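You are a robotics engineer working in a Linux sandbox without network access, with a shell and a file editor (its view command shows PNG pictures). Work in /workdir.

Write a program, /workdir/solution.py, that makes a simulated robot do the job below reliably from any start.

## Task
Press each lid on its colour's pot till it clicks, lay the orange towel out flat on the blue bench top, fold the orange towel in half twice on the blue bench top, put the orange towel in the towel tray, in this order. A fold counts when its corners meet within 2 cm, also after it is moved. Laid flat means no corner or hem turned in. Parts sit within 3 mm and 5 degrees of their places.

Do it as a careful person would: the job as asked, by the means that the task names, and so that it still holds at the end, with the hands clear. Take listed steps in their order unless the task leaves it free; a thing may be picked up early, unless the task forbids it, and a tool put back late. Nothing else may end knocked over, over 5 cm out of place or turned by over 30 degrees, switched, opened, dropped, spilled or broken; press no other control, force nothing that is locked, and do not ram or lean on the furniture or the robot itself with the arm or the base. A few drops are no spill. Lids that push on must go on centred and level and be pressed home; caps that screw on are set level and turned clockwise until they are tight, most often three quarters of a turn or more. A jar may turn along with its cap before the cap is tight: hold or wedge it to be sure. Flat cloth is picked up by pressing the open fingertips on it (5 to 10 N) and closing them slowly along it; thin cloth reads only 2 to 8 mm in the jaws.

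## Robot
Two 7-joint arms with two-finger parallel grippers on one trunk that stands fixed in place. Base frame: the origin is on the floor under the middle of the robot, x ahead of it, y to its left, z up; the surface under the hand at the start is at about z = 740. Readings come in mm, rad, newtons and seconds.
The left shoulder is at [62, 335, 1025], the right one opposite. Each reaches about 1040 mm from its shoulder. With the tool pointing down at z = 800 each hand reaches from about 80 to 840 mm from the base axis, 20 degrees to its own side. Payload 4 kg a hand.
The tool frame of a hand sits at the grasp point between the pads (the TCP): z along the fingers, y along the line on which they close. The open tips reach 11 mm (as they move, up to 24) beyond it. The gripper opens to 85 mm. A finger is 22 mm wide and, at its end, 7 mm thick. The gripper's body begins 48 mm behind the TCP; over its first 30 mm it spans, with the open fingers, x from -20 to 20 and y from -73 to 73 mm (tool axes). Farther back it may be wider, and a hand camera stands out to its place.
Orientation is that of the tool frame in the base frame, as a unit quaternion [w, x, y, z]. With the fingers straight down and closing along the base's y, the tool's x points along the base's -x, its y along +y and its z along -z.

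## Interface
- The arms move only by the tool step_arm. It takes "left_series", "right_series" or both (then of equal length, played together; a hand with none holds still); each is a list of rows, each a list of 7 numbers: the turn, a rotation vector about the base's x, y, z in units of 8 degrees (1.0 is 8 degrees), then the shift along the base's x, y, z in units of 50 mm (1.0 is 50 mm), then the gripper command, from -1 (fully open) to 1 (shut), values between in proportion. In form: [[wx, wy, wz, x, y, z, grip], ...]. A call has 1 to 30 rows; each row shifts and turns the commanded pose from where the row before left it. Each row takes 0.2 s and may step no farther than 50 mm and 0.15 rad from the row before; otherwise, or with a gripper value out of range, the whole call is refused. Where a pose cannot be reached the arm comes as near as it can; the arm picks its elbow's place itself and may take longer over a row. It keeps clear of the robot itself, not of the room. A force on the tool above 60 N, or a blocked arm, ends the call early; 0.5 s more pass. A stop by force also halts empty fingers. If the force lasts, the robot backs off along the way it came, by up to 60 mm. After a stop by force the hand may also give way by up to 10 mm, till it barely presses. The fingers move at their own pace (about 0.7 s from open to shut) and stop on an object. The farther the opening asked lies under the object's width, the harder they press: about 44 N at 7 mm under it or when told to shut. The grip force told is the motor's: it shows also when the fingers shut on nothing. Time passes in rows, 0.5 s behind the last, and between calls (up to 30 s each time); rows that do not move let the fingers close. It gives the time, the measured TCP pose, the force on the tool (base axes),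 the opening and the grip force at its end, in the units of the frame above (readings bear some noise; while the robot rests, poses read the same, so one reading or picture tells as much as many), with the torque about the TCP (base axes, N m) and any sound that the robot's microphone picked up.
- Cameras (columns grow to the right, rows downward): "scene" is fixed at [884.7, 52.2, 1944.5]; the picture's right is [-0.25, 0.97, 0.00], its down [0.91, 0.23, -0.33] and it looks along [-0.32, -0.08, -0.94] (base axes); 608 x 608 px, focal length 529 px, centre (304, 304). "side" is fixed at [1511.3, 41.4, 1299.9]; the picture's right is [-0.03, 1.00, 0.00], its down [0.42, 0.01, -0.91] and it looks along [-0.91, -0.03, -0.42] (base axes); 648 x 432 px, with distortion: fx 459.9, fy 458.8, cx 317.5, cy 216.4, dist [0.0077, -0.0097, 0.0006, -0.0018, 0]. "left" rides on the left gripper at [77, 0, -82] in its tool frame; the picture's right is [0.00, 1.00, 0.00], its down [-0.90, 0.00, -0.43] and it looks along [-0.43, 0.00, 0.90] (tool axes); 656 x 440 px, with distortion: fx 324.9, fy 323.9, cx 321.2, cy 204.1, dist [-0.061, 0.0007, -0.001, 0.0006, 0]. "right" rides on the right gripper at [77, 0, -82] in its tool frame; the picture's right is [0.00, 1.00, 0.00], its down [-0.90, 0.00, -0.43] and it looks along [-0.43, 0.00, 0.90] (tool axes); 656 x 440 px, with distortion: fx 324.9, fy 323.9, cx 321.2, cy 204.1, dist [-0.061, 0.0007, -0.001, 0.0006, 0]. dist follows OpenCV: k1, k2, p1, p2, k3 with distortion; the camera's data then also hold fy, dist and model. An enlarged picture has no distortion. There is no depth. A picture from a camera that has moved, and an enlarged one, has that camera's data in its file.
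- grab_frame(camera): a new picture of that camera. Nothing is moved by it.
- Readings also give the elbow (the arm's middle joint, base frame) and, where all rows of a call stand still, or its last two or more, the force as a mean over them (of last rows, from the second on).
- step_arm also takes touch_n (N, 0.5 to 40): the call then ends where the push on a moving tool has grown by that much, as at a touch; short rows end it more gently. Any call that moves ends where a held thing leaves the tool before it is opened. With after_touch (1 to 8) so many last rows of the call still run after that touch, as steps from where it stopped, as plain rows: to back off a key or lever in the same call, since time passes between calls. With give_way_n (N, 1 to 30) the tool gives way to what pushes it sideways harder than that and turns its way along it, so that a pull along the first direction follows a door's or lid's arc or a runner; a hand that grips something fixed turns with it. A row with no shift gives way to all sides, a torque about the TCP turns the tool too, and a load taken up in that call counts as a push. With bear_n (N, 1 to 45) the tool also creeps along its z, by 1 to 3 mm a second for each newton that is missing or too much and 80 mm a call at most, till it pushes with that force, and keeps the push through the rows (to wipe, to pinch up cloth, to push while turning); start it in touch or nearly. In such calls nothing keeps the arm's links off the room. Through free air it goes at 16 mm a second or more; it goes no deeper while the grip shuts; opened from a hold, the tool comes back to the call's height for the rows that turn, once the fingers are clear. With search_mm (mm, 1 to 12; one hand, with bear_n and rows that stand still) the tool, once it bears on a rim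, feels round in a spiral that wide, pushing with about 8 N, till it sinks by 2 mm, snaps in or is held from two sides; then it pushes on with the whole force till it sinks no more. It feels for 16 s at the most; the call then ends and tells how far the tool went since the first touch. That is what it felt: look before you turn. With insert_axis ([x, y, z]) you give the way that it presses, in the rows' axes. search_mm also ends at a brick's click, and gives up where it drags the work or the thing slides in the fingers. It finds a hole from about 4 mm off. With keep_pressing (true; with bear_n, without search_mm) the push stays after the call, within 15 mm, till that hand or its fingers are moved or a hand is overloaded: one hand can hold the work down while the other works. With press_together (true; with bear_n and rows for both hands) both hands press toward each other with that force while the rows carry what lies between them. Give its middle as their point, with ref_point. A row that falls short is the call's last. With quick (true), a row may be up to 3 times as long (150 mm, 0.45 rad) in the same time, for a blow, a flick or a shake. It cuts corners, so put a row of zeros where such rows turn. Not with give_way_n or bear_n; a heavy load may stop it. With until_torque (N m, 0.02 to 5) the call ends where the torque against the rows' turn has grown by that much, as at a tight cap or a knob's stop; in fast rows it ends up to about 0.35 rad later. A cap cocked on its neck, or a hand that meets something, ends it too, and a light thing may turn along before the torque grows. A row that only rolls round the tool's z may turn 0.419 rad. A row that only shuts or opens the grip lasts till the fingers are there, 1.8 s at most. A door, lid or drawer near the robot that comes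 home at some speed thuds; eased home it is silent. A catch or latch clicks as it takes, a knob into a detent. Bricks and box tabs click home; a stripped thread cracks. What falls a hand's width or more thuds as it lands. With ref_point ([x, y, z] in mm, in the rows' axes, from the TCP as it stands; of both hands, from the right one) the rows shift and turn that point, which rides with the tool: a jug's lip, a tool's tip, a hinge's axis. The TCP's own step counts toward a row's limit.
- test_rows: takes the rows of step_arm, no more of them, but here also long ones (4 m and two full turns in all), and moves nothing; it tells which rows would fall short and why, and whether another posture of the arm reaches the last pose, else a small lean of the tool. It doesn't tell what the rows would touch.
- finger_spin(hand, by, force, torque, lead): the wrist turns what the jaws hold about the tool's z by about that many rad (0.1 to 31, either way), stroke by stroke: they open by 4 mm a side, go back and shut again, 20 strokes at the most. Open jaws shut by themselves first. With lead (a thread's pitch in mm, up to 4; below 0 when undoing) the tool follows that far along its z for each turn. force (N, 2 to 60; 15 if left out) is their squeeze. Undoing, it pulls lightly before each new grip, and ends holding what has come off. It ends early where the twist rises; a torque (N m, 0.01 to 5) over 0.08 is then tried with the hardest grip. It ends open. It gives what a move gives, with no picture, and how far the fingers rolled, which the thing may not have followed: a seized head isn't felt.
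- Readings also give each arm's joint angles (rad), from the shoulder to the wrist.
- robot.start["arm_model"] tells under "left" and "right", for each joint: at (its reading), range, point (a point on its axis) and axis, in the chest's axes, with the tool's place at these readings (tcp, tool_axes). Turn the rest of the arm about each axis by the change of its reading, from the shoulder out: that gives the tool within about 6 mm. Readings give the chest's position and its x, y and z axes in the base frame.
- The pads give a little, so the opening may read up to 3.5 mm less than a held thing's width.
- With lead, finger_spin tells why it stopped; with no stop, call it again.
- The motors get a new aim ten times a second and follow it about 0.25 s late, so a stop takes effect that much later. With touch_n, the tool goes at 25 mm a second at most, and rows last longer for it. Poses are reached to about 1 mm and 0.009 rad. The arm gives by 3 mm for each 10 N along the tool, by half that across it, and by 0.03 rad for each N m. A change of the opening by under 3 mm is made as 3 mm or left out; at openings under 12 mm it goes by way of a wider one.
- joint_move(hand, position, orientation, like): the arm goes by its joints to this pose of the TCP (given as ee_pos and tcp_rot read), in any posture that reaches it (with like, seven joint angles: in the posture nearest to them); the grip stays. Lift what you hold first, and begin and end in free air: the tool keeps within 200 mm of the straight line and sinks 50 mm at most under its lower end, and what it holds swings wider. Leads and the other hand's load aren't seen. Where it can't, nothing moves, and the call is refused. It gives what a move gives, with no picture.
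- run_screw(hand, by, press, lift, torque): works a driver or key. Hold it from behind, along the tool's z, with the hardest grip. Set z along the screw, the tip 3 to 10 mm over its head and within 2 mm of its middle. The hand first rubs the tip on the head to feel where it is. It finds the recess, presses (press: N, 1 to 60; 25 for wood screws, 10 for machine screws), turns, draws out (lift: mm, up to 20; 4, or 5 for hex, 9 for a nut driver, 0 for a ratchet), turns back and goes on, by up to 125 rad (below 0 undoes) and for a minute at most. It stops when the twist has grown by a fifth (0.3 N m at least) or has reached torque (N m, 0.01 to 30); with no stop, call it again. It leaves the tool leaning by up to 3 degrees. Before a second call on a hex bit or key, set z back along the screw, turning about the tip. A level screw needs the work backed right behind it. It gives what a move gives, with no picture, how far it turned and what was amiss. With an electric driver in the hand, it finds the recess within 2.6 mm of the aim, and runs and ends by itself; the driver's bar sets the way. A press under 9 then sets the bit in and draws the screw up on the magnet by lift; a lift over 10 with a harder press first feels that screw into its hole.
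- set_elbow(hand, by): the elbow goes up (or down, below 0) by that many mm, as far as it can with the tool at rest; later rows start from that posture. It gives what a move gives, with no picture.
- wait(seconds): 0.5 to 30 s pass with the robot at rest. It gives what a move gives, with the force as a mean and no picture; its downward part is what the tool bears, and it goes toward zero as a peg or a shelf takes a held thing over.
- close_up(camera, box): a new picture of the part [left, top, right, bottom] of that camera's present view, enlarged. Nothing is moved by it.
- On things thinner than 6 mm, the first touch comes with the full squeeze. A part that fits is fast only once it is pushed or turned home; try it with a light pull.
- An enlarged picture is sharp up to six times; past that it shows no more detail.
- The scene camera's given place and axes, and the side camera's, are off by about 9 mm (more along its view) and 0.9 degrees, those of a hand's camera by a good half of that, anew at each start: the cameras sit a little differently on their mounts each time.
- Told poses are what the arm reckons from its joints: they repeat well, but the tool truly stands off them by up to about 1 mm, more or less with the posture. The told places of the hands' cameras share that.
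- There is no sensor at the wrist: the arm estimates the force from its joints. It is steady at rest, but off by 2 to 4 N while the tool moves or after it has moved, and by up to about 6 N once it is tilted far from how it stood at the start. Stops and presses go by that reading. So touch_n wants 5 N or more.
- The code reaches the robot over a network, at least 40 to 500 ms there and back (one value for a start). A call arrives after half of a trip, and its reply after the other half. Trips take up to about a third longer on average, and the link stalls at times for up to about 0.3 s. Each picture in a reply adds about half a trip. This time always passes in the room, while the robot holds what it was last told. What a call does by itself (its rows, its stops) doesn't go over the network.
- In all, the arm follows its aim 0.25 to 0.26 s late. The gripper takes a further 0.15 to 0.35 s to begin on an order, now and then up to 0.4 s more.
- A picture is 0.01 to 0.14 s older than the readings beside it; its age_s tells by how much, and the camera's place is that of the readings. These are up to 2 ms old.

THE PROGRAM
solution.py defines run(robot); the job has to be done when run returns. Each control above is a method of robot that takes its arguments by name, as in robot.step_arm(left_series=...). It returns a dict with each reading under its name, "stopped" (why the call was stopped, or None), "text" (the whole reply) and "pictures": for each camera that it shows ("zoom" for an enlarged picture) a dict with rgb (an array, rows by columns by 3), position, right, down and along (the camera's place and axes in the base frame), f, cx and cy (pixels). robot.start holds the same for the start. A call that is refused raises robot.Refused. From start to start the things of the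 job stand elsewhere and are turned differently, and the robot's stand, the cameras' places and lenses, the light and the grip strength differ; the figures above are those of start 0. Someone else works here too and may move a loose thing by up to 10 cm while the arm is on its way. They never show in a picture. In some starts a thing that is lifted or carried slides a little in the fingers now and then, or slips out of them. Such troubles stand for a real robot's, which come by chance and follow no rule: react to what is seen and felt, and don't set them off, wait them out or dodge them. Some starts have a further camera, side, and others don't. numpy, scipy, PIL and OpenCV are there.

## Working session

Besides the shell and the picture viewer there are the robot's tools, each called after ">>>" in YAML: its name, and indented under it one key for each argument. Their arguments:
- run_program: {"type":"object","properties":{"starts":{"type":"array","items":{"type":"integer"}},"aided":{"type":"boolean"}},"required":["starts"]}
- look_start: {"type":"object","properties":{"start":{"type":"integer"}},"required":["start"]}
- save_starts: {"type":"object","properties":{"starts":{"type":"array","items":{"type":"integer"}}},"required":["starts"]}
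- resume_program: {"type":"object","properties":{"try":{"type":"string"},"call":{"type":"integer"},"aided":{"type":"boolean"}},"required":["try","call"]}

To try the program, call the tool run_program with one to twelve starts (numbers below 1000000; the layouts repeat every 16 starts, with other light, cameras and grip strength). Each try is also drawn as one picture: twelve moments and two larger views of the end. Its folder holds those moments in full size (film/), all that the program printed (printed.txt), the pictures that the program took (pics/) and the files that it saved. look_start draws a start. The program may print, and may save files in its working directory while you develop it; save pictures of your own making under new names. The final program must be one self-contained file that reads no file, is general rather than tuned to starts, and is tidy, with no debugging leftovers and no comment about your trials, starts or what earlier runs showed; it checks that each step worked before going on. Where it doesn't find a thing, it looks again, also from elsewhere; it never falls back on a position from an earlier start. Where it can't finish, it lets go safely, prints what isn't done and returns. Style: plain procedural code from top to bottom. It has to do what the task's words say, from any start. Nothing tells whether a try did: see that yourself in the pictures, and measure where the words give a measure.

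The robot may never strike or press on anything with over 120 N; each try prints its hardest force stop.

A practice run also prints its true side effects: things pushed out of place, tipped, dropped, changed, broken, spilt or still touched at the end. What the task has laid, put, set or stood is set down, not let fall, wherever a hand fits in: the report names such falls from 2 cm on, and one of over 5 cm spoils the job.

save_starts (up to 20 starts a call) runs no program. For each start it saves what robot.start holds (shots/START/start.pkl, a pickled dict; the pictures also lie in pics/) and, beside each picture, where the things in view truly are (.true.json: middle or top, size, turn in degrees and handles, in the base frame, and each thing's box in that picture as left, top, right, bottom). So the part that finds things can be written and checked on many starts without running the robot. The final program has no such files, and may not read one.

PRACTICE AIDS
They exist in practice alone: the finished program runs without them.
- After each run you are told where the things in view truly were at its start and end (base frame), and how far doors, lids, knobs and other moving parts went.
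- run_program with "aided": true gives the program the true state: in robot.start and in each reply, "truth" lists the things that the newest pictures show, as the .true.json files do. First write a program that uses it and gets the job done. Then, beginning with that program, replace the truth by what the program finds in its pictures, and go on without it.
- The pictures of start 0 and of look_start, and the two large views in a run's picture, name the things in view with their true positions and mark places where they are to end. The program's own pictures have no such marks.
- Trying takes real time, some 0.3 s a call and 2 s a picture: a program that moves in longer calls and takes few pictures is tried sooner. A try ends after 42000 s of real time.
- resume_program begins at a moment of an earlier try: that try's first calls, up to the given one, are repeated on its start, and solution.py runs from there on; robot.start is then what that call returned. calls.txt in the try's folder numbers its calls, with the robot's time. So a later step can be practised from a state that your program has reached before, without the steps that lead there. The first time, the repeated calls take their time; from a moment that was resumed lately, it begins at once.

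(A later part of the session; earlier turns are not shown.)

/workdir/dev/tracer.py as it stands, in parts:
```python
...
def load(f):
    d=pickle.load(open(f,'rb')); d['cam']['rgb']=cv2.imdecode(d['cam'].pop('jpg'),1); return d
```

```bash
cd /workdir && cat dev/exp36.py; cat dev/tracer.py; python3 -c "
import pickle;M=pickle.load(open('dev/mounts.pkl','rb'));print(sorted(M))"; grep "## " runs/087_start113/trace.txt | cut -c1-260 | head -60; ls dev
```

```text
import os
def lz(h,half=70):
    c=(321,204+324*np.tan(np.arctan2(77,82+tip_reach(aim[h][6])-6)-np.radians(25.5)))
    state['robot'].close_up(camera=h,box=[int(c[0]-half*1.5),int(c[1]-half),int(c[0]+half*1.5),int(c[1]+half)])
def cl(tag,h,idx,o,line,inward):
    f=fingertips(h); q=own()
    note('G',h,tag,'tip',round((f[:2]-o)@inward,1),round(f[2]-740,1),'bottom,top',[(round((q[i][:2]-o)@line),round((q[i][:2]-o)@inward),round(q[i][2]-740)) for i in idx],'peak',truth('orange towel')['top_z']-740,'w',thickness(h),'g',float(reading(h,'grasp_force')),'Fz',float(reading(h,'ft_force')[2]),'T',round(float(reading(h,'torque')[:2]@left_of(inward)),2))
def trial(h,idx,line,depth,piles,force,slant=0,most=8,margin=14,extra=16):
    q=own(); o=q[idx][:,:2]; inward=-SIDE[h]*left_of(line)
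    o=min(o@inward)*inward+np.mean(o@line)*line; edge=o+margin*line
    widest=depth+extra; ws=np.linspace(widest,0,round(widest/4)+1); track=[]
    for w in ws:
        pile=np.interp(depth-w,*zip(*piles)); tilt=np.clip(np.degrees(np.arctan(pile/(w+7))),-25,most)
        pin=edge+depth*inward; at=tips_pose(pin-w/2*inward,0,angle_of(line)+180,w,slant*line+tilt*inward)
        low=min(0,pile)
        track.append(shifted(at,[0,0,11*(np.sin(np.radians(abs(slant)))-np.sin(np.radians(length(at[3:5]))))-2+(w+7)/2*(np.sin(np.radians(tilt))-np.sin(np.radians(tilt)))-low/2]))
    touch_down({h:track[0]},12); dz=aim[h][2]-track[0][2]
    move({h:aim[h],'rows':4},bear_n=force); cl('down',h,idx,o,line,inward); dz=aim[h][2]-track[0][2]
    k=int(np.argmin(abs(ws-(depth-14))))
    move(*[{h:shifted(p,[0,0,dz])} for p in track[1:k+1]],bear_n=force); cl('half',h,idx,o,line,inward); lz(h); dz=aim[h][2]-track[k][2]
    move(*[{h:shifted(p,[0,0,dz])} for p in track[k+1:]],bear_n=force); cl('shut',h,idx,o,line,inward)
    ease_up({h:(edge,None,inward)}); move({h:shifted(aim[h],[0,0,20])},step=10); cl('lifted',h,idx,o,line,inward); lz(h)
    move({h:shifted(aim[h],[0,0,-24])},step=10)
    leave_holds({h:(-inward,SINKING)}); cl('released',h,idx,o,line,inward)
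    move({h:shifted(aim[h],[0,0,80])}); park(h)
FLAT=lambda p:((-20,p),(40,p))
LIFT=((-20,2.5),(9,2.5),(15,-3),(24,-3),(32,0))
V={81:[(32,FLAT(2.5),8),(32,FLAT(1.2),14)],
   82:[(32,FLAT(1.2),14),(32,LIFT,10)],
   83:[(32,LIFT,10),(32,FLAT(0.3),22)],
   84:[(32,FLAT(0.3),22),(32,FLAT(2.5),8)],85:[(32,FLAT(2.5),8,7),(32,FLAT(1.2),14,7)],86:[(32,FLAT(1.2),14,7),(32,FLAT(2.5),8,7)]}
def run(robot):
    n=int(os.path.basename(os.getcwd()).split('_')[0])
    globals()['report']=lambda tag:None
    dev_start(robot,True); state['half width']=240
    q=own(); low=[i for i in range(4)]
    for h,v in zip(('right','left'),V[n]):
        park(OTHER[h]); q=own(); idx=list(np.argsort(-SIDE[h]*q[:,1])[:2]); idx=sorted(idx,key=lambda i:i not in BOTTOM[state['n']])
        a=q[np.argsort(q[:,1])]; line=-left_of(unit((a[2:].mean(0)-a[:2].mean(0))[:2]))
        note('TRIAL',h,v); trial(h,idx,line,*v)
BOTTOM={113:(0,1),115:(2,3),122:(2,3),120:(2,3),112:(0,1),114:(0,1),124:(0,1),125:(0,1)}
"""Development wrapper: writes each call, its reply and the truth to trace.txt; keeps pictures with their state."""
import numpy as np, time, pickle, sys, builtins, cv2
class Trace:
    def __init__(s,robot):
        s.r=robot; s.start=robot.start; s.Refused=robot.Refused; s.f=open('trace.txt','w',buffering=1); s.n=0; s.t0=time.time(); s.state=robot.start
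    def note(s,*a): s.f.write('## '+' '.join(map(str,a))+'\n')
    def __getattr__(s,name):
        def call(**kw):
            try: r=getattr(s.r,name)(**kw)
            except s.Refused as e:
                s.f.write(f'REFUSED {name} {e}\n'); raise
            s.n+=1
            opts={k:(len(v) if k.endswith('series') else v) for k,v in kw.items() if k not in('like','orientation')}
            fr=sys._getframe(1); who=[]
            while fr and fr.f_code.co_name!='run' and len(who)<4: who.append(fr.f_code.co_name); fr=fr.f_back
            line=f"{s.n} {name[:4]} {'<'.join(w for w in who if w not in('move','<genexpr>'))} {' '.join(f'{k[:5]}={v}' for k,v in opts.items())}"
            if 'time' in r:
                s.state=r
                line+=f" t={r['time']} real={time.time()-s.t0:.0f}"
                for h in('left','right'):
                    if h+'_series' in kw or kw.get('hand')==h: line+=f"\n     {h[0]} {r[h+'_ee_pos']} F={r[h+'_ft_force']} w={r[h+'_gripper_width']} g={r[h+'_grasp_force']} q={np.round(r[h+'_joint angles'],1).tolist()}"
                ex=[l for l in r['text'].split('\n') if not l.startswith(('time','left_','right_','chest')) and 'joints allow' not in l and not l.startswith('stops so far')]
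                if ex: line+='\n     !! '+' | '.join(ex)
                for t in r.get('truth',[]):
                    if t['name']=='orange towel':
                        x=f"\n     towel {np.round(t['own_corners']).astype(int).tolist()} open={t['lies_open']} top={t['top_z']}"
                        if x!=getattr(s,'__dict__').get('lt'): line+=x; s.lt=x
                    elif 'lid' in t['name']:
                        x=(t['centre'],t['tilt'])
                        if x!=s.__dict__.get(t['name']): line+=f"\n     {t['name']} {x}"; s.__dict__[t['name']]=x
            elif name=='test_rows': line+=' '+r['text']
            for c,p in r['pictures'].items():
                q={k:v for k,v in p.items() if k!='rgb'}; q['jpg']=cv2.imencode('.png',p['rgb'])[1]
                pickle.dump(dict(mount=dict(sys._getframe(1).f_globals.get('mount',{})),cam=q,camera=kw.get('camera'),who=who,truth=r.get('truth'),state={k:v for k,v in s.state.items() if k not in('pictures','text')}),open(f'shot_{s.n:03d}.pkl','wb'))
            s.f.write(line+'\n')
            return r
        return call
def load(f):
    d=pickle.load(open(f,'rb')); d['cam']['rgb']=cv2.imdecode(d['cam'].pop('jpg'),1); return d
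[0, 1, 2, 3, 4, 5, 6, 8, 10, 12, 13, 15, 32, 33, 34, 35, 36, 37, 38, 40, 42, 45, 46, 47, 105, 112, 113, 114, 115, 116, 117, 120, 122, 124, 125, 126]
## LG overview tips [392, -555, 249] [466, 107, 315] [[367, -117, 1], [367, 176, 1], [364, 178, 2], [364, -120, 2]] most 298 85.2 85.2 [0. 0.] [ -0. -23.]
## shape [469.  25.] 90 [293.8 209.4] [4.8 0.5] [3.3 3.9 0.9 0.8] 1.1
## undisturbed [np.float64(1.0), np.float64(1.0)]
## pinched right [ 377. -124.] w 2.4 g 29.6 lean 6 twist 180
## pinched left [572. -94.] w 2.4 g 29.5 lean 6 twist 82
## LG eased tips [377, -92, 32] [550, -97, 32] [[365, -109, 13], [370, 172, 1], [366, 173, 2], [372, -92, 32]] most 282 2.4 2.4 [-0.  6.] [-6. -1.]
## layers right 2.4 1.0
## layers left 2.4 0.0
## LG released tips [377, -112, 50] [549, -97, 8] [[362, -115, 7], [370, 172, 1], [366, 173, 2], [371, -108, 5]] most 288 39.6 2.4 [0. 6.] [-6. -1.]
## slack [('right', 3.6, 9.6)]
## pinched right [ 377. -124.] w 2.7 g 29.4 lean 6 twist 180
## LG eased tips [377, -93, 32] [549, -97, 33] [[365, -94, 39], [368, 172, 1], [364, 170, 2], [372, -94, 34]] most 269 2.7 2.4 [0. 6.] [-6. -1.]
## layers right 2.7 0.16
## layers left 2.4 0.0
## LG hanging tips [377, -108, 285] [549, -111, 253] [[363, -108, 289], [383, -103, 4], [368, -111, 16], [371, -109, 287]] most 286 2.7 2.4 [16. -0.] [ 3. -3.]
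## LG station tips [376, 102, 174] [550, 99, 143] [[362, 102, 178], [386, -44, 1], [367, -27, 2], [371, 102, 175]] most 231 2.7 2.4 [12.  0.] [-0. -0.]
## corner [487. 146.] -86.8 [0.19 0.17 0.2  0.   0.   0.  ]
## corner [538. 151.] -176.9 [0.3  0.19 0.15 0.   1.25 0.  ]
## corner [543. -27.] 96.7 [0.1  0.31 0.23 0.   1.46 0.  ]
## corner [326.  94.] -45.3 [1.26 1.22 0.29 1.31 0.42 1.5 ]
## corner [463. 144.] -172.6 [0.33 0.11 0.33 1.58 0.   0.  ]
## corner [395. -44.] 26.3 [1.9  0.98 0.46 1.08 0.   0.  ]
## corner [369. -22.] -16.0 [1.93 1.08 0.34 1.68 0.   0.  ]
## LG station tips [406, 58, 84] [571, 7, 63] [[393, 61, 89], [385, -21, 1], [370, 0, 2], [401, 58, 86]] most 121 2.7 2.4 [12. -4.] [-0.  0.]
## corner [400. 145.] -104.2 [0.28 0.6  0.22 0.   0.   0.  ]
## corner [560. 114.] -191.7 [0.47 0.16 0.54 0.42 1.25 0.  ]
## corner [515. -41.] 78.4 [0.36 0.46 0.13 0.21 1.25 0.  ]
## corner [374.   5.] -31.2 [1.84 1.24 0.21 1.79 0.   0.  ]
## LG station tips [399, 20, 11] [546, -71, 9] [[387, 27, 16], [381, -19, 2], [371, 8, 3], [394, 22, 13]] most 48 2.7 2.4 [10. -7.] [-2.  1.]
## LG released tips [389, 4, 53] [577, -89, 69] [[381, 14, 13], [383, -22, 1], [372, 6, 2], [387, 6, 3]] most 38 39.9 30.3 [10. -7.] [-2.  1.]
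## LG after press tips [382, -8, 53] [577, -89, 69] [[380, 14, 11], [383, -22, 1], [372, 6, 2], [389, 6, 3]] most 37 39.9 30.3 [10. -7.] [-2.  1.]
## LG overview tips [392, -556, 248] [502, 87, 285] [[380, 14, 11], [383, -22, 1], [372, 6, 2], [389, 6, 3]] most 37 85.2 85.2 [-0.  0.] [  0. -23.]
## shape [496.   9.] -24 [214.2 144.4] [4.  9.2] [ 2.7  1.5 19.1  3.2] 3.7
## STAGE fold2
70_twohandB.txt
__pycache__
brief.py
calib.pkl
calib.py
calib2.py
common.py
crop.py
dry.py
dry2.py
exp1.py
exp10.py
exp11.py
exp12.py
exp13.py
exp14.py
exp15.py
exp16.py
exp17.py
exp18.py
exp19.py
exp2.py
exp20.py
exp21.py
exp22.py
exp23.py
exp24.py
exp25.py
exp26.py
exp27.py
exp28.py
exp29.py
exp3.py
exp30.py
exp31.py
exp32.py
exp33.py
exp34.py
exp35.py
exp36.py
exp37.py
exp4.py
exp5.py
exp6.py
exp7.py
exp8.py
exp9.py
expA.py
expB.py
grips.py
latch.py
layouts.py
lg.py
lib.py
lidstat.py
mounts.pkl
ov.py
pinches.py
pk.py
prof.py
pstat.py
reach.py
reach2.py
shapetest.py
sheet.py
shots.py
show.py
story.py
tracer.py
traytest.py
tri.py
tri2.py
two.sh
viz.py
who.py
zoom.py
zs.py
```

```bash
cd /workdir && cat dev/shots.py dev/lib.py; grep -n "grab" runs/087_start113/trace.txt | head -20
```

```text
"""shots.py cols width RUN:n[,n...] ..."""
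import sys; sys.path.insert(0,'/workdir/dev')
from viz import *
import glob
cols=int(sys.argv[1]); W=int(sys.argv[2]); ims=[]
for item in sys.argv[3:]:
    run,ns=item.split(':'); run=sorted(glob.glob('/workdir/runs/*'+run))[-1]
    for n in ns.split(','):
        im=np.ascontiguousarray(load(f'{run}/shot_{int(n):03d}.pkl')['cam']['rgb'][...,::-1])
        im=cv2.resize(im,(W,int(W*.67)),interpolation=cv2.INTER_AREA); cv2.putText(im,run.split('start')[-1]+':'+n,(4,16),0,.5,(0,255,255),2); ims.append(im)
grid(ims,cols)
import numpy as np, cv2, time
from scipy.spatial.transform import Rotation as Rot, Slerp

HANDS=('left','right')
SHOULDER={'left':np.array([62.,335,1025]),'right':np.array([62.,-335,1025])}
DOWN=np.diag([-1.,1,-1])
class S: pass
def init(robot):
    S.robot=robot; S.last=robot.start
    S.pos={};S.rot={};S.grip={}
    for h in HANDS:
        sync(h); w=S.last[h+'_gripper_width']
        S.grip[h]=0.0 if w<10 else w
    S.t0=time.time()
def quat(q): return Rot.from_quat([q[1],q[2],q[3],q[0]]).as_matrix()
def sync(h):
    S.pos[h]=np.array(S.last[h+'_ee_pos'],float); S.rot[h]=quat(S.last[h+'_tcp_rot'])
def rz(d): return Rot.from_euler('z',d,degrees=True).as_matrix()
def rv(axis,d):
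    a=np.array(axis,float); return Rot.from_rotvec(a/np.linalg.norm(a)*np.radians(d)).as_matrix()
def down(yaw): return rz(yaw)@DOWN
def gcmd(w): return float(np.clip(1-2*w/85,-1,1))
def rep(tag=''):
    r=S.last
    print(f"[{tag}] t={r['time']} real={time.time()-S.t0:.0f} stop={r['stopped']}", *[f"\n   {h[0]} p={r[h+'_ee_pos']} cmd={np.round(S.pos[h],1).tolist()} F={r[h+'_ft_force']} w={r[h+'_gripper_width']} gf={r[h+'_grasp_force']} q={r[h+'_joint angles']}" for h in HANDS])
    extra=[l for l in r['text'].split('\n') if not any(l.startswith(p) for p in('time','left_','right_','chest')) and 'joints allow' not in l]
    if extra: print('   ',extra)
def towel(r=None):
    for t in (r or S.last).get('truth',[]):
        if t['name']=='orange towel': return t
def play(tracks,**kw):
    """tracks: hand -> list of (pos, rot, width)"""
    n=max(len(t) for t in tracks.values())
    for i in range(0,n,30):
        args={}
        for h,t in tracks.items():
            t=list(t)+[t[-1]]*(n-len(t))
            rows=[];p,R=S.pos[h],S.rot[h]
            for q,Q,w in t[i:i+30]:
                rows.append([*(np.degrees(Rot.from_matrix(Q@R.T).as_rotvec())/8),*((np.array(q)-p)/50),gcmd(w)])
                p,R=np.array(q,float),Q
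            S.pos[h],S.rot[h],S.grip[h]=p,R,w
            args[h+'_series']=[[float(v) for v in r] for r in rows]
        S.last=S.robot.step_arm(**args,**kw)
        if S.last['stopped'] or kw.get('bear_n') or kw.get('touch_n'):
            for h in tracks: sync(h)
        if S.last['stopped']: break
        if 'out of reach' in S.last['text']:
            for h in tracks: sync(h)
            break
    return S.last
def line(p0,R0,w0,p1,R1,w1,n):
    d=Rot.from_matrix(R1@R0.T).as_rotvec()
    return [(p0+(np.array(p1)-p0)*k/n,Rot.from_rotvec(d*k/n).as_matrix()@R0,w0+(w1-w0)*k/n) for k in range(1,n+1)]
def legs(ways,step=45,turn=8):
    """ways: list of dict hand->(pos,rot,width); None keeps"""
    hs={h for w in ways for h in w if h in HANDS}
    cur={h:(S.pos[h],S.rot[h],S.grip[h]) for h in hs}; tr={h:[] for h in hs}
    for w in ways:
        nx={h:tuple(c if v is None else v for c,v in zip(cur[h],w.get(h,(None,)*3))) for h in hs}
        n=max([w.get('n',1)]+[int(np.ceil(max(np.linalg.norm(np.array(nx[h][0])-cur[h][0])/w.get('step',step),np.degrees(Rot.from_matrix(nx[h][1]@cur[h][1].T).magnitude())/turn)-1e-6)) for h in hs])
        for h in hs:
            tr[h]+=line(*cur[h],*nx[h],n); cur[h]=(np.array(nx[h][0],float),nx[h][1],nx[h][2])
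    return tr
def go(*ways,step=45,**kw): return play(legs(ways,step),**kw)
def mv(h,p=None,R=None,w=None,step=45,n=1,**kw): return go({h:(p,R,w),'n':n},step=step,**kw)
def pic(c):
    r=S.robot.grab_frame(camera=c); S.seen=r; return r['pictures'][c]
def zoom(c,box):
    r=S.robot.close_up(camera=c,box=[int(b) for b in box]); S.seen=r; return r['pictures']['zoom']
def project(c,P):
    P=np.atleast_2d(P)-c['position']; z=P@c['along']; x=P@c['right']/z; y=P@c['down']/z
    k1,k2,p1,p2,k3=c.get('dist',np.zeros(5)); r2=x*x+y*y; g=1+k1*r2+k2*r2**2+k3*r2**3
    return np.stack([c['cx']+c['f']*(x*g+2*p1*x*y+p2*(r2+2*x*x)),c['cy']+c.get('fy',c['f'])*(y*g+p1*(r2+2*y*y)+2*p2*x*y)],1)
def zoom_at(cam,P,rad):
    c=S.cams[cam] if hasattr(S,'cams') and cam in S.cams else None
    if cam in HANDS:
        R=quat(S.last[cam+'_tcp_rot']); p=np.array(S.last[cam+'_ee_pos'])
        c=dict(position=p+R@[77,0,-82],right=R@[0,1,0],down=R@[-.902,0,-.431],along=R@[-.431,0,.902],f=324.9,cx=321.2,cy=204.1); H,W=440,656
    else: H,W=c['rgb'].shape[:2]
    u,v=project(c,P)[0]; s=rad*c['f']/((np.array(P)-c['position'])@c['along'])
    return zoom(cam,[max(0,u-s*W/H),max(0,v-s),min(W,u+s*W/H),min(H,v+s)])
def cams(start):
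    import pickle
    S.cams={k:v for k,v in pickle.load(open(f'/workdir/shots/{start}/start.pkl','rb'))['pictures'].items() if k not in HANDS}
def aim(z,x):
    z=np.array(z,float);z/=np.linalg.norm(z);x=np.array(x,float);x-=z*(x@z);x/=np.linalg.norm(x)
    return np.stack([x,np.cross(z,x),z],1)

import pickle
def log(tag,cam):
    r=S.seen
    S.n=getattr(S,'n',0)+1
    pickle.dump(dict(tag=tag,cam=cam,truth=r.get('truth'),state={k:v for k,v in S.last.items() if k not in('pictures','text')}),open(f'log_{S.n:02d}_{tag}.pkl','wb'))
def tw(tag=''):
    t=towel(); print(f"  <{tag}> t={S.last['time']} real={time.time()-S.t0:.0f} own={np.round(t['own_corners']).astype(int).tolist()} open={t['lies_open']} top={t['top_z']} w={S.last['left_gripper_width']},{S.last['right_gripper_width']} err={[round(float(np.linalg.norm(S.pos[h]-S.last[h+'_ee_pos'])),1) for h in HANDS]} F={S.last['left_ft_force']},{S.last['right_ft_force']} {S.last['stopped'] or ''}")
    return np.array(t['own_corners'])
def thing(name):
    for t in S.last['truth']:
        if t['name']==name: return t
def unit(v): v=np.array(v,float); return v/np.linalg.norm(v)
def azim(h,p): d=np.array(p)[:2]-SHOULDER[h][:2]; return np.degrees(np.arctan2(d[1],d[0]))
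def reach_ok(h,p,R,dmax=705,bmax=105):
    w=np.array(p)-310*R[:,2]-SHOULDER[h]; D=np.linalg.norm(w)
    if D>dmax: return False
    r=np.hypot(*w[:2]); el=np.arctan2(w[2],r)-np.arccos(np.clip((314.3**2+D*D-420.8**2)/(2*314.3*D),-1,1))
    f=np.array([*(w[:2]/r*np.cos(el)),np.sin(el)])
    return np.degrees(np.arccos(f@R[:,2]))<bmax
def lean(h,p,R):
    a=np.radians(azim(h,p)); ax=[np.sin(a),-np.cos(a),0]
    for t in range(0,91,2):
        Q=rv(ax,t)@R
        if reach_ok(h,p,Q): return Q
    return Q
def yaw_for(h,p,d,pref=180):
    """yaw whose closing line lies along d, nearest to azimuth+pref"""
    y=np.degrees(np.arctan2(d[1],d[0]))-90; c=azim(h,p)+pref
    return c+(y-c+90)%180-90

def home(h,p,yaw=180):
    R=down(yaw); q=Rot.from_matrix(R).as_quat(); a=-np.radians(azim(h,p))
    S.last=S.robot.joint_move(hand=h,position=list(map(float,p)),orientation=[q[3],*q[:3]],like=[a,.45,0,1.5,0,1.2,0]); sync(h)
def rays(c,uv):
    K=np.array([[c['f'],0,c['cx']],[0,c.get('fy',c['f']),c['cy']],[0,0,1]])
    xy=cv2.undistortPoints(np.array(uv,float).reshape(-1,1,2),K,np.array(c.get('dist',np.zeros(5)),float)).reshape(-1,2)
    return xy[:,:1]*c['right']+xy[:,1:]*c['down']+c['along']
def onplane(c,uv,z):
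    d=rays(c,uv); return c['position']+d*((z-c['position'][2])/d[:,2:])
HUES={'red':1,'yellow':48,'green':110,'purple':268}
def blobs(c,name):
    hsv=cv2.cvtColor(cv2.GaussianBlur(c['rgb'],(0,0),.8).astype(np.float32)/255,cv2.COLOR_RGB2HSV)
    m=(np.abs((hsv[...,0]-HUES[name]+180)%360-180)<(9 if name in('red','yellow') else 25))&(hsv[...,1]>(.55 if name=='yellow' else .42))&(hsv[...,2]>.1)
    m=cv2.morphologyEx(m.astype(np.uint8),cv2.MORPH_OPEN,np.ones((3,3),np.uint8))
    return [k[:,0].astype(float) for k in cv2.findContours(m,cv2.RETR_EXTERNAL,cv2.CHAIN_APPROX_NONE)[0] if cv2.contourArea(k)>150]
def circle(P):
    s=np.linalg.lstsq(np.c_[2*P[:,:2],np.ones(len(P))],(P[:,:2]**2).sum(1),rcond=None)[0]; r=np.sqrt(s[2]+s[:2]@s[:2])
    return s[:2],r,np.std(np.linalg.norm(P[:,:2]-s[:2],axis=1))
1:1 grab cams camer=side
2:2 grab cams camer=scene
12:5 grab snap<look<look_down<overview camer=left
21:9 grab snap<undisturbed<hover<touch_down camer=right
24:11 grab snap<undisturbed<hover<touch_down camer=left
52:18 grab snap<holds_all_layers<take_edges<fold_again camer=right
56:20 grab snap<holds_all_layers<take_edges<fold_again camer=left
95:31 grab snap<holds_all_layers<take_edges<fold_again camer=right
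99:33 grab snap<holds_all_layers<take_edges<fold_again camer=left
116:39 grab snap<free_corner<lay_doubled<fold_again camer=right
133:43 grab snap<free_corner<lay_doubled<fold_again camer=right
162:52 grab snap<look<look_down<overview camer=left
```

```bash
cd /workdir && python3 dev/shots.py 3 600 087_start113:5,9,11,18,31,39 && cat dev/viz.py
```

```text
import sys,glob,json,os; sys.path.insert(0,'/workdir'); sys.path.insert(0,'/workdir/dev')
import numpy as np, cv2, importlib, pickle
import solution as s
from tracer import load
s.state.setdefault("near",200)
from scipy.spatial.transform import Rotation
def mkview(p,rgb,tool=np.eye(3),m=np.zeros(6)):
    sm=cv2.GaussianBlur(rgb,(0,0),.8).astype(np.float32)/255
    return dict(rgb=sm,hsv=cv2.cvtColor(sm,cv2.COLOR_RGB2HSV),tool=tool,place=np.array(p['position'])+tool@m[:3],axes=Rotation.from_rotvec(tool@m[3:]).as_matrix()@np.column_stack([p['right'],p['down'],p['along']]),
      lens=np.array([[p['f'],0,p['cx']],[0,p.get('fy',p['f']),p['cy']],[0,0,1]],float),distortion=np.array(p.get('dist',np.zeros(5)),float))
def shot(f):
    d=load(f); h=d['camera']; m=np.zeros(6); tool=np.eye(3)
    if h in s.HANDS:
        tool=Rotation.from_quat(np.roll(d['state'][h+'_tcp_rot'],-1)).as_matrix(); m=d.get('mount',{}).get(h,m)
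    v=mkview(d['cam'],d['cam']['rgb'],tool,m); v['hand']=h; v['truth']={t['name']:t for t in d.get('truth') or []}; v['who']=d['who']; v['name']=f.split('/')[-2][4:].replace('start','s')+':'+f[-7:-4]
    return v
def draw(v,size=600,plan=None,centre=None,span=None):
    plan=plan or s.plan_of(v); im=np.ascontiguousarray((plan['rgb'][...,::-1]*255).astype(np.uint8))
    P=lambda p:(int(round(p[1]-s.PLAN_ORIGIN[1])),int(round(p[0]-s.PLAN_ORIGIN[0])))
    for p in plan['outline']: im[P(p)[::-1]]=(255,0,0)
    for c in s.corners_of(plan):
        col=(0,255,0) if c['flaw']<1 else (0,0,255)
        cv2.line(im,P(c['tip']),P(c['tip']+45*c['hem']),col,2); cv2.line(im,P(c['tip']),P(c['tip']+45*c['side']),col,1)
        cv2.putText(im,f"{c['flaw']:.1f}/{np.argmax(c['flaws'])}",P(c['tip']-c['inward']*22+[0,-22]),0,.5,(0,0,0),2)
    t=v.get('truth',{}).get('orange towel')
    if t:
        for i,c in enumerate(t['own_corners']): cv2.circle(im,P(c),4,(255,0,255),-1 if c[2]<752 else 1)
    if centre is None:
        a=v['axes'][:,2]; centre=(v['place']+a*(742-v['place'][2])/a[2])[:2]
    span=span or min(700,(v['place'][2]-740)*1.6)
    k=size/span; c=P(centre); im=cv2.warpAffine(im,np.array([[k,0,size/2-k*c[0]],[0,k,size/2-k*c[1]]]),(size,size))
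    cv2.putText(im,v.get('name',''),(4,16),0,.5,(0,255,255),2)
    return im
def grid(ims,cols,out='/workdir/v/a.png'):
    ims=list(ims)
    while len(ims)%cols: ims.append(ims[0]*0)
    cv2.imwrite(out,np.vstack([np.hstack(ims[i:i+cols]) for i in range(0,len(ims),cols)]))
```

View /workdir/v/a.png

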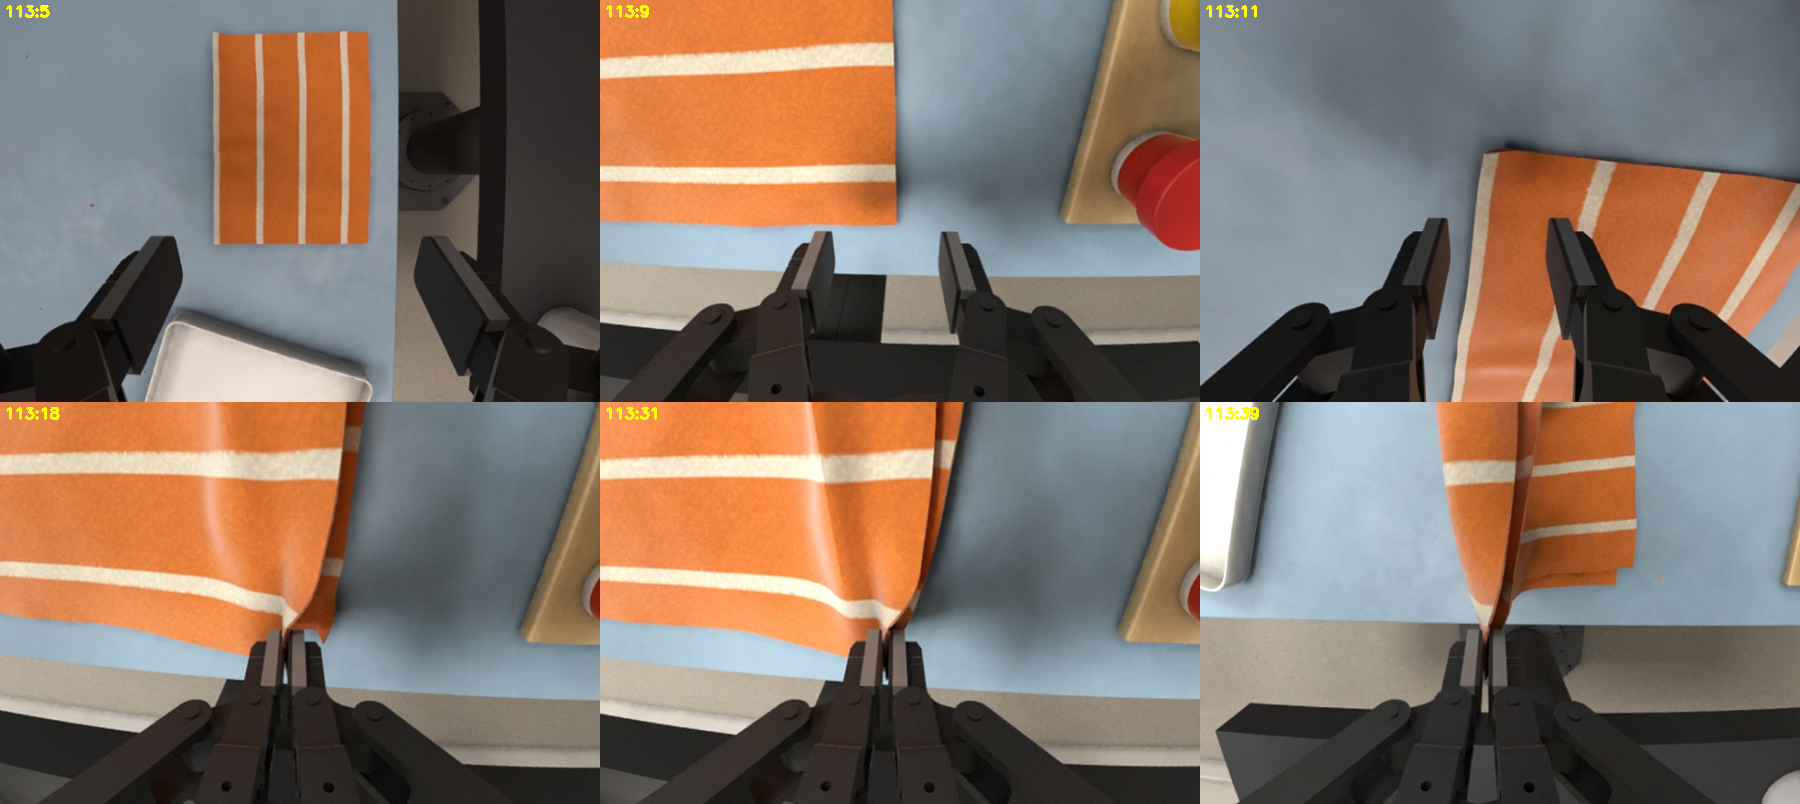

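```bash
cd /workdir && for d in src_old1 src_028 src_037 src_038 src_052 src_056 src_064 src_067 src_079; do echo "== $d"; grep -h -A1 "^def " $d/*fold*.py 2>/dev/null | grep -v "^--" | cut -c1-170 | paste - - | sed 's/def //; s/\t */ /' ; done; ls runs | tr '\n' ' '
```

```text
== src_old1
== src_028
neatly_folded(shape, sizes): """Whether the layers lie on each other so well that they cover hardly more than one of them does."""
grips_along(middle, line, size): """A grip at either end of a line across the towel."""
lay_folded(end, direction, hanging, line): """Lifts the pinched crease till the halves hang together, and lays them out with the crease at `end`."""
fold_across(plan): """Folds the flat towel hem to hem; gives its plan."""
fold_again(plan): """Folds the doubled towel side to side; gives its plan."""
lay_in_tray(): """Carries the hanging towel over the tray's far wall, lets it touch down there and lays it out across."""
put_in_tray(plan): """Takes the folded towel by its last crease into the tray, and checks that it lies there as neatly."""
see_to_towel(): """Spreads, folds and puts away the towel, beginning again wherever a step has gone wrong."""
== src_037
neatly_folded(shape, sizes): """Whether the layers lie on each other so well that they cover hardly more than one of them does."""
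grips_along(middle, line, size): """A grip at either end of a line across the towel."""
leave_crease(outward): """Opens both hands, and tips the ridge that they held over outward as they leave it."""
lay_folded(end, direction, hanging, line, thinnest): """Lifts the pinched crease till the halves hang together, and lays them out with the crease at `end`."""
fold_across(plan): """Folds the flat towel hem to hem; gives its plan."""
fold_again(plan): """Folds the doubled towel side to side; gives its plan."""
lay_in_tray(): """Lowers the hanging towel just inside the tray's far wall, and lays it out across from there."""
put_in_tray(plan): """Takes the folded towel by its last crease into the tray, and checks that it lies there as neatly."""
see_to_towel(): """Spreads, folds and puts away the towel, beginning again wherever a step has gone wrong."""
== src_038
neatly_folded(shape, sizes): """Whether the layers lie on each other so well that they cover hardly more than one of them does."""
grips_along(middle, line, size): """A grip at either end of a line across the towel."""
holds_all_layers(): """The left hand holds where the first fold joins the layers; the right one, at the hems, needs them all."""
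leave_crease(outward, steps): move(*[{hand: leant_out(hand, shifted(aim[hand], [*(way * outward), rise], opening)) for hand in HANDS}
lay_folded(path, line): """Lifts the pinched crease till the halves hang together, and lays them out along a path."""
fold_across(plan): """Folds the flat towel hem to hem, with the crease away from the robot; gives its plan."""
pinch_both_layers(grips, plan): """Pinches up a ridge, then takes it again lower down to get the lower layer too; tells whether it has both."""
fold_again(plan): """Folds the doubled towel side to side, with the crease to the right; gives its plan."""
grip_crease(grips, plan): """Takes the roll that the last crease makes by its faces, without pressing; tells whether it has all layers."""
lay_in_tray(): """Lowers the hanging towel just inside the tray's left wall, and lays it out across from there."""
put_in_tray(plan): """Takes the folded towel by its last crease into the tray, and checks that it lies there as neatly."""
see_to_towel(): """Spreads, folds and puts away the towel, beginning again wherever a step has gone wrong."""
== src_052
neatly_folded(shape, sizes, slack=0): """Whether the layers lie on each other so well that they cover hardly more than one of them does."""
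grips_along(middle, line, size): """A grip at either end of a line across the towel."""
leave_crease(outward, steps): move(*[{hand: leant_out(hand, shifted(aim[hand], [*(way * outward), rise], opening)) for hand in HANDS}
lay_folded(path, line, trail=0.0, clearance=18.0): """Lifts the held crease till the halves hang together, and lays them out along a path.
short_path(end, direction, drag, floor): """Places and heights that lay the twice folded towel out up to `end`, in the tray's width and `drag` more."""
fold_across(plan): """Folds the flat towel hem to hem, with the crease away from the robot; gives its plan."""
grips_from_hem(hem, line, inset): """A grip at either end of a line from the hems to the first crease, the near fingers beginning `inset` in."""
pinch_both_layers(plan, hem, line, inset): """Pinches up the doubled towel; loose layers only move as one where the fingertips press on their very edge."""
fold_again(plan): """Folds the doubled towel side to side, with the crease to the right; gives its plan."""
grip_crease(grips, plan, inward, least): """Holds the towel down beside its last crease with one finger, and sweeps the crease against it with the other.
put_in_tray(plan): """Takes the folded towel by its last crease into the tray, and checks that it lies there as neatly."""
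see_to_towel(): """Spreads, folds and puts away the towel, beginning again wherever a step has gone wrong."""
== src_056
neatly_folded(shape, sizes, slack=0): """Whether the layers lie on each other so well that they cover hardly more than one of them does."""
grips_along(middle, line, size): """A grip at either end of a line across the towel."""
leave_crease(outward, steps): move(*[{hand: leant_out(hand, shifted(aim[hand], [*(way * outward), rise], opening)) for hand in HANDS}
lay_folded(path, line, trail=0.0, clearance=18.0): """Lifts the held crease till the halves hang together, and lays them out along a path.
short_path(end, direction, drag, floor): """Places and heights that lay the twice folded towel out up to `end`, in the tray's width and `drag` more."""
fold_across(plan): """Folds the flat towel hem to hem, with the crease away from the robot; gives its plan."""
grips_from_hem(hem, line, inset): """A grip at either end of a line from the hems to the first crease, the near fingers beginning `inset` in."""
pinch_both_layers(plan, hem, line, inset): """Pinches up the doubled towel; loose layers only move as one where the fingertips press on their very edge."""
fold_again(plan): """Folds the doubled towel side to side, with the crease to the right; gives its plan."""
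grip_crease(plan, end, line): """Takes the roll that the last crease makes by its faces; tells whether both hands hold it.
put_in_tray(plan): """Takes the folded towel by its last crease into the tray, and checks that it lies there as neatly."""
see_to_towel(): """Spreads, folds and puts away the towel, beginning again wherever a step has gone wrong."""
== src_064
neatly_folded(shape, sizes, slack=0): """Whether the layers lie on each other so well that they cover hardly more than one of them does."""
grips_along(middle, line, size): """A grip at either end of a line across the towel."""
leave_crease(outward, steps): move(*[{hand: leant_out(hand, shifted(aim[hand], [*(way * outward), rise], opening)) for hand in HANDS}
lay_folded(path, line, trail=0.0, clearance=18.0): """Lifts the held crease till the halves hang together, and lays them out along a path.
short_path(end, direction, drag, floor): """Places and heights that lay the twice folded towel out up to `end`, in the tray's width and `drag` more."""
fold_across(plan): """Folds the flat towel hem to hem, with the crease away from the robot; gives its plan."""
grips_from_hem(hem, line, inset): """A grip at either end of a line from the hems to the first crease, the near fingers beginning `inset` in."""
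pinch_both_layers(plan, hem, line, inset): """Pinches up the doubled towel; loose layers only move as one where the fingertips press on their very edge."""
fold_again(plan): """Folds the doubled towel side to side, with the crease to the right; gives its plan."""
grip_crease(plan, end, line): """Takes the roll that the last crease makes by its faces; tells whether both hands hold it.
put_in_tray(plan): """Takes the folded towel by its last crease into the tray, and checks that it lies there as neatly."""
see_to_towel(): """Spreads, folds and puts away the towel, beginning again wherever a step has gone wrong."""
== src_067
neatly_folded(shape, sizes, slack=0): """Whether the layers lie on each other so well that they cover hardly more than one of them does."""
grips_along(middle, line, size): """A grip at either end of a line across the towel."""
leave_holds(ways): """Lets go with each hand by its steps, in its outward direction."""
lay_folded(path, line, clearance=18.0): """Lifts the towel till it hangs free from both hands, and lays it out along a path."""
fold_across(plan): """Folds the flat towel hem to hem, with the crease away from the robot; gives its plan."""
sweep_poses(hand, edge, inward, depth, yaw, pile, most, lean): """Poses that keep a fingertip `depth` in from an edge, on cloth `pile` high, while the other sweeps in on the bench.
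take_edges(plan, edges, line, least): """Takes all layers of the towel at an edge with each hand; tells whether the jaws read `least` or more.
take_right_side(plan, shape, line, layers): """Takes the folded towel by its right side: at the hems with the right hand, by the first crease with the left."""
middle_between(place, line): return place
press_ridge(): at = aim["right"]
fold_again(plan): """Folds the doubled towel side to side, with the crease to the left; gives its plan."""
put_in_tray(plan): """Takes the folded towel by its last crease into the tray, and checks that it lies there as neatly."""
see_to_towel(): """Spreads, folds and puts away the towel, beginning again wherever a step has gone wrong."""
== src_079
neatly_folded(shape, sizes, slack=0): """Whether the layers lie on each other so well that they cover hardly more than one of them does."""
leave_holds(ways): """Lets go with each hand by its steps, in its outward direction."""
fold_across(plan): """Folds the flat towel hem to hem, with the crease away from the robot; gives its plan."""
sweep_poses(hand, edge, inward, depth, yaw, pile, most, lean): """Poses that keep a fingertip `depth` in from an edge, on cloth `pile` high, while the other sweeps in on the bench.
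take_edges(plan, edges, line, least): """Takes all layers of the towel at an edge with each hand; tells whether the jaws read `least` or more.
press_ridge(hand, outward): """Flattens what is left of a hold on an edge, from where the hand has left it."""
turned(vector, angle): return vector[0] * heading(angle) + vector[1] * heading(angle + 90)
side_holds(holds, corner, angle, way, height): """Poses that hold the towel's side `way` to the left of where it would lie with its corner at that place and angle.
free_corner(expected, angle): """Place and angle of the hems' corner of the lower half, as the right hand sees it past the cloth that it holds."""
lay_doubled(holds, start, start_angle): """Lays the hanging towel's lower half down to the left, then comes back and puts the held corners on the free ones."""
fold_again(plan): """Folds the doubled towel side to side, with the crease to the left; gives its plan."""
lay_in_tray(lying): """Lifts the towel, which lies along that direction, by its far end and trails it in over the tray's near rim."""
put_in_tray(plan): """Takes the folded towel by its first crease into the tray, and checks that it lies there as neatly."""
see_to_towel(): """Spreads, folds and puts away the towel, beginning again wherever a step has gone wrong."""
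003_start0 004_start0 005_start0 005_start10 005_start5 006_start0 006_start1 006_start10 006_start12 006_start13 006_start14 006_start2 006_start4 006_start5 006_start6 006_start7 006_start9 007_start0 007_start1 007_start10 007_start13 007_start15 007_start2 007_start3 007_start4 007_start7 007_start8 008_start0 008_start1 008_start10 008_start12 008_start13 008_start15 008_start2 008_start3 008_start4 008_start5 008_start6 008_start8 009_start0 009_start1 009_start15 009_start2 009_start4 009_start8 010_start0 010_start1 010_start2 010_start3 010_start4 010_start5 010_start6 010_start8 011_start0 011_start1 011_start2 011_start3 011_start4 011_start5 011_start6 011_start8 012_start0 012_start1 012_start2 012_start3 012_start4 012_start5 012_start6 012_start8 013_start1 014_start3 015_start1 016_start1 017_start1 018_start1 019_start1 020_start1 021_start1 022_start1 023_start1 024_start1 025_start1 026_start1 027_start1 028_start32 028_start33 028_start34 028_start35 028_start36 028_start37 028_start38 028_start40 028_start42 028_start45 028_start46 028_start47 029_start1 030_start1 031_start1 032_start1 033_start1 034_start1 035_start1 036_start1 037_start1 038_start100 038_start101 038_start102 038_start103 038_start105 038_start106 038_start107 038_start108 038_start109 038_start110 038_start97 038_start99 039_start105 040_start105 041_start105 042_start105 043_start105 044_start105 045_start105 046_start105 047_start105 048_start105 049_start105 050_start105 051_start105 052_start105 053_start105 054_start105 055_start105 056_start0 056_start1 056_start10 056_start12 056_start13 056_start15 056_start2 056_start3 056_start4 056_start5 056_start6 056_start8 057_start105 058_start105 059_start105 060_start105 061_start105 062_start105 063_start105 064_start105 065_start105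 066_start105 067_start105 068_start105 069_start105 070_start105 071_start105 072_start105 073_start105 074_start105 075_start105 076_start105 077_start105 078_start105 079_start105 080_start112 080_start113 080_start114 080_start115 080_start116 080_start117 080_start120 080_start122 080_start124 080_start125 080_start126 080_start127 081_start113 082_start113 083_start113 084_start113 085_start113 086_start113 087_start113 
```

```bash
cd /workdir && for r in 081 082 084; do grep "## " runs/${r}_start113/trace.txt | grep -v pinched | cut -c1-170; done; sed -n 25,52p runs/087_start113/trace.txt | cut -c1-200
```

```text
## TRIAL right (32, ((-20, 2.5), (40, 2.5)), 8)
## G right down tip 8.2 0.9 bottom,top [(2, 3, 1), (-2, 1, 2)] peak 13.0 w 48.9 g 0.9 Fz 8.5 T -0.09
## G right half tip 20.6 1.2 bottom,top [(4, 11, 1), (0, 11, 5)] peak 15.0 w 20.1 g 1.5 Fz 7.1 T -0.35
## G right shut tip 33.4 1.8 bottom,top [(4, 33, 2), (0, 33, 4)] peak 22.0 w 3.9 g 5.1 Fz 7.2 T -0.38
## slack [('right', 3.9, 4.5)]
## G right lifted tip 33.4 32.6 bottom,top [(6, 33, 40), (-2, 32, 35)] peak 48.0 w 3.3 g 29.9 Fz 0.8 T -0.18
## G right released tip 13.9 50.0 bottom,top [(2, 17, 14), (-6, 9, 8)] peak 18.0 w 40.5 g 0.1 Fz -0.1 T -0.25
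## TRIAL left (32, ((-20, 1.2), (40, 1.2)), 14)
## G left down tip 10.3 0.2 bottom,top [(2, 1, 1), (-2, 0, 2)] peak 18.0 w 49.5 g 3.1 Fz 14.8 T -0.24
## G left half tip 20.2 1.2 bottom,top [(4, 9, 0), (0, 12, 6)] peak 18.0 w 19.5 g 1.3 Fz 13.2 T -0.2
## G left shut tip 31.7 0.9 bottom,top [(4, 31, 1), (0, 30, 5)] peak 18.0 w 3.9 g 30.1 Fz 16.5 T 0.02
## G left lifted tip 31.9 29.1 bottom,top [(2, 31, 29), (-4, 30, 33)] peak 46.0 w 3.9 g 29.9 Fz -0.6 T -0.13
## G left released tip 12.4 47.3 bottom,top [(-4, 8, 1), (-8, 8, 3)] peak 18.0 w 39.9 g 0.0 Fz -1.7 T 0.2
## TRIAL right (32, ((-20, 1.2), (40, 1.2)), 14)
## G right down tip 10.7 0.5 bottom,top [(2, 3, 1), (-2, 1, 2)] peak 13.0 w 49.5 g 2.7 Fz 13.2 T -0.51
## G right half tip 21.3 1.0 bottom,top [(4, 13, 1), (2, 13, 5)] peak 17.0 w 20.4 g 1.9 Fz 14.3 T -0.44
## G right shut tip 30.8 1.5 bottom,top [(4, 30, 7), (-2, 29, 5)] peak 22.0 w 3.9 g 7.2 Fz 13.1 T -0.45
## slack [('right', 3.9, 7.2)]
## G right lifted tip 30.1 29.7 bottom,top [(4, 29, 38), (-4, 29, 33)] peak 45.0 w 3.6 g 30.4 Fz 0.6 T -0.24
## G right released tip 11.2 47.3 bottom,top [(0, 13, 13), (-8, 5, 10)] peak 18.0 w 40.5 g 0.0 Fz 0.1 T -0.23
## TRIAL left (32, ((-20, 2.5), (9, 2.5), (15, -3), (24, -3), (32, 0)), 10)
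## G left down tip 8.0 0.6 bottom,top [(2, 1, 1), (-2, -1, 2)] peak 18.0 w 48.3 g 0.5 Fz 9.8 T 0.0
## G left half tip 22.9 1.1 bottom,top [(6, 16, 3), (-1, 15, 5)] peak 18.0 w 20.4 g 1.1 Fz 8.8 T -0.06
## G left shut tip 30.8 2.0 bottom,top [(9, 18, 1), (-1, 30, 2)] peak 20.0 w 2.7 g 30.3 Fz 12.8 T 0.05
## G left lifted tip 31.7 31.2 bottom,top [(8, 19, 27), (-3, 31, 31)] peak 49.0 w 2.7 g 29.7 Fz 0.0 T 0.04
## G left released tip 12.5 48.9 bottom,top [(2, 0, 3), (-7, 16, 8)] peak 21.0 w 40.5 g 0.0 Fz -1.1 T 0.18
## TRIAL right (32, ((-20, 0.3), (40, 0.3)), 22)
## G right down tip 11.4 -0.1 bottom,top [(2, 2, 1), (0, 0, 3)] peak 13.0 w 50.7 g 4.9 Fz 20.3 T -0.44
## G right half tip 12.8 -0.4 bottom,top [(6, 4, 1), (2, 5, 4)] peak 19.0 w 22.5 g 6.0 Fz 22.7 T 0.11
## G right shut tip 37.3 1.8 bottom,top [(6, 37, 2), (2, 37, 5)] peak 23.0 w 2.7 g 10.8 Fz 23.4 T -0.39
## slack [('right', 2.7, 10.6)]
## G right lifted tip 38.0 25.7 bottom,top [(6, 31, 17), (-2, 38, 28)] peak 42.0 w 2.7 g 29.8 Fz 0.5 T -0.35
## G right released tip 18.1 43.2 bottom,top [(6, -11, 13), (-4, -5, 11)] peak 16.0 w 39.9 g 0.1 Fz 0.5 T -0.14
## TRIAL left (32, ((-20, 2.5), (40, 2.5)), 8)
## G left down tip 8.1 0.7 bottom,top [(1, 2, 1), (-2, 1, 2)] peak 16.0 w 48.3 g 0.7 Fz 6.9 T -0.05
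## G left half tip 20.5 0.7 bottom,top [(5, 12, 2), (-2, 12, 4)] peak 16.0 w 20.1 g 1.6 Fz 8.0 T 0.12
## G left shut tip 32.7 1.4 bottom,top [(3, 32, 5), (-3, 32, 4)] peak 18.0 w 3.6 g 28.2 Fz 8.7 T 0.04
## G left lifted tip 33.8 32.5 bottom,top [(3, 33, 36), (-4, 33, 35)] peak 49.0 w 3.6 g 27.6 Fz 0.4 T -0.14
## G left released tip 14.9 50.4 bottom,top [(-4, 9, 2), (-9, 11, 3)] peak 16.0 w 39.6 g 0.1 Fz -1.1 T -0.06
## undisturbed [np.float64(1.0), np.float64(1.0)]
12 step touch_down<take_edges<fold_again left_=2 right=2 t=487.8 real=11
     l [570.4, -95.1, 779.2] F=[-0.6, 0.7, 1.5] w=38.1 g=0.0 q=[0.5, 1.2, -0.5, 0.8, 0.4, 1.3, 0.6]
     r [377.0, -116.6, 777.5] F=[-0.3, -0.7, 0.2] w=48.3 g=0.1 q=[0.6, 0.6, 0.1, 2.1, -0.2, 0.4, -0.4]
13 step touch_down<take_edges<fold_again left_=4 right=4 touch=6 t=489.7 real=14
     l [571.2, -93.9, 763.6] F=[0.6, -0.2, 1.3] w=38.1 g=0.2 q=[0.5, 1.2, -0.5, 0.8, 0.4, 1.2, 0.6]
     r [377.2, -115.6, 762.9] F=[-0.4, -0.8, 2.3] w=48.3 g=0.1 q=[0.6, 0.6, 0.1, 2.1, -0.2, 0.4, -0.3]
     !! stopped in row 4 (right hand): the force on the tool changed by as much as was asked; the commanded pose now lies on the row's line, as far along as the tool got
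     towel [[367, -117, 741], [367, 176, 741], [364, 178, 742], [364, -119, 743]] open=0.51 top=754.0
14 step take_edges<fold_again left_=16 right=16 bear_=10 t=493.8 real=29
     l [554.5, -98.7, 765.0] F=[1.7, -1.5, 9.2] w=2.4 g=30.4 q=[0.5, 1.2, -0.5, 0.8, 0.4, 1.3, 0.6]
     r [378.1, -95.0, 765.9] F=[0.2, -3.3, 10.2] w=2.4 g=29.5 q=[0.6, 0.6, 0.0, 2.1, -0.3, 0.4, -0.3]
     towel [[369, -96, 741], [370, 173, 741], [366, 174, 742], [373, -93, 742]] open=0.47 top=756.0
15 step ease_up<take_edges<fold_again left_=6 right=6 t=495.7 real=40
     l [551.7, -96.4, 771.4] F=[1.2, -0.9, -0.4] w=2.4 g=29.5 q=[0.5, 1.2, -0.5, 0.8, 0.4, 1.3, 0.6]
     r [376.8, -94.8, 775.5] F=[-0.5, -1.0, 0.0] w=2.4 g=29.6 q=[0.6, 0.6, 0.0, 2.1, -0.3, 0.4, -0.3]
     towel [[369, -93, 750], [370, 173, 741], [366, 175, 742], [372, -93, 751]] open=0.48 top=765.0
## pinched right [ 377. -124.] w 2.4 g 29.6 lean 6 twist 180
## pinched left [572. -94.] w 2.4 g 29.5 lean 6 twist 82
16 step take_edges<fold_again left_=3 right=3 t=497.1 real=46
     l [551.9, -96.6, 795.6] F=[1.1, -0.7, 0.2] w=2.4 g=29.6 q=[0.5, 1.2, -0.5, 0.8, 0.4, 1.3, 0.6]
     r [376.7, -94.7, 795.8] F=[0.1, 0.0, 0.7] w=2.4 g=29.4 q=[0.6, 0.6, 0.1, 2.1, -0.3, 0.5, -0.3]
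     towel [[365, -109, 753], [370, 172, 741], [366, 173, 742], [372, -92, 772]] open=0.48 top=786.0
## LG eased tips [377, -92, 32] [550, -97, 32] [[365, -109, 13], [370, 172, 1], [366, 173, 2], [372, -92, 32]] most 282 2.4 2.4 [-0.  6.] [-6. -1.]
17 step snap<holds_all_layers<take_edges right=1 t=498.0 real=50
     r [376.6, -94.8, 795.8] F=[0.2, 0.2, 0.7] w=2.4 g=30.1 q=[0.6, 0.6, 0.1, 2.1, -0.3, 0.5, -0.3]
     towel [[365, -109, 753], [370, 172, 741], [366, 173, 742], [372, -93, 772]] open=0.48 top=787.0
18 grab snap<holds_all_layers<take_edges<fold_again camer=right
```

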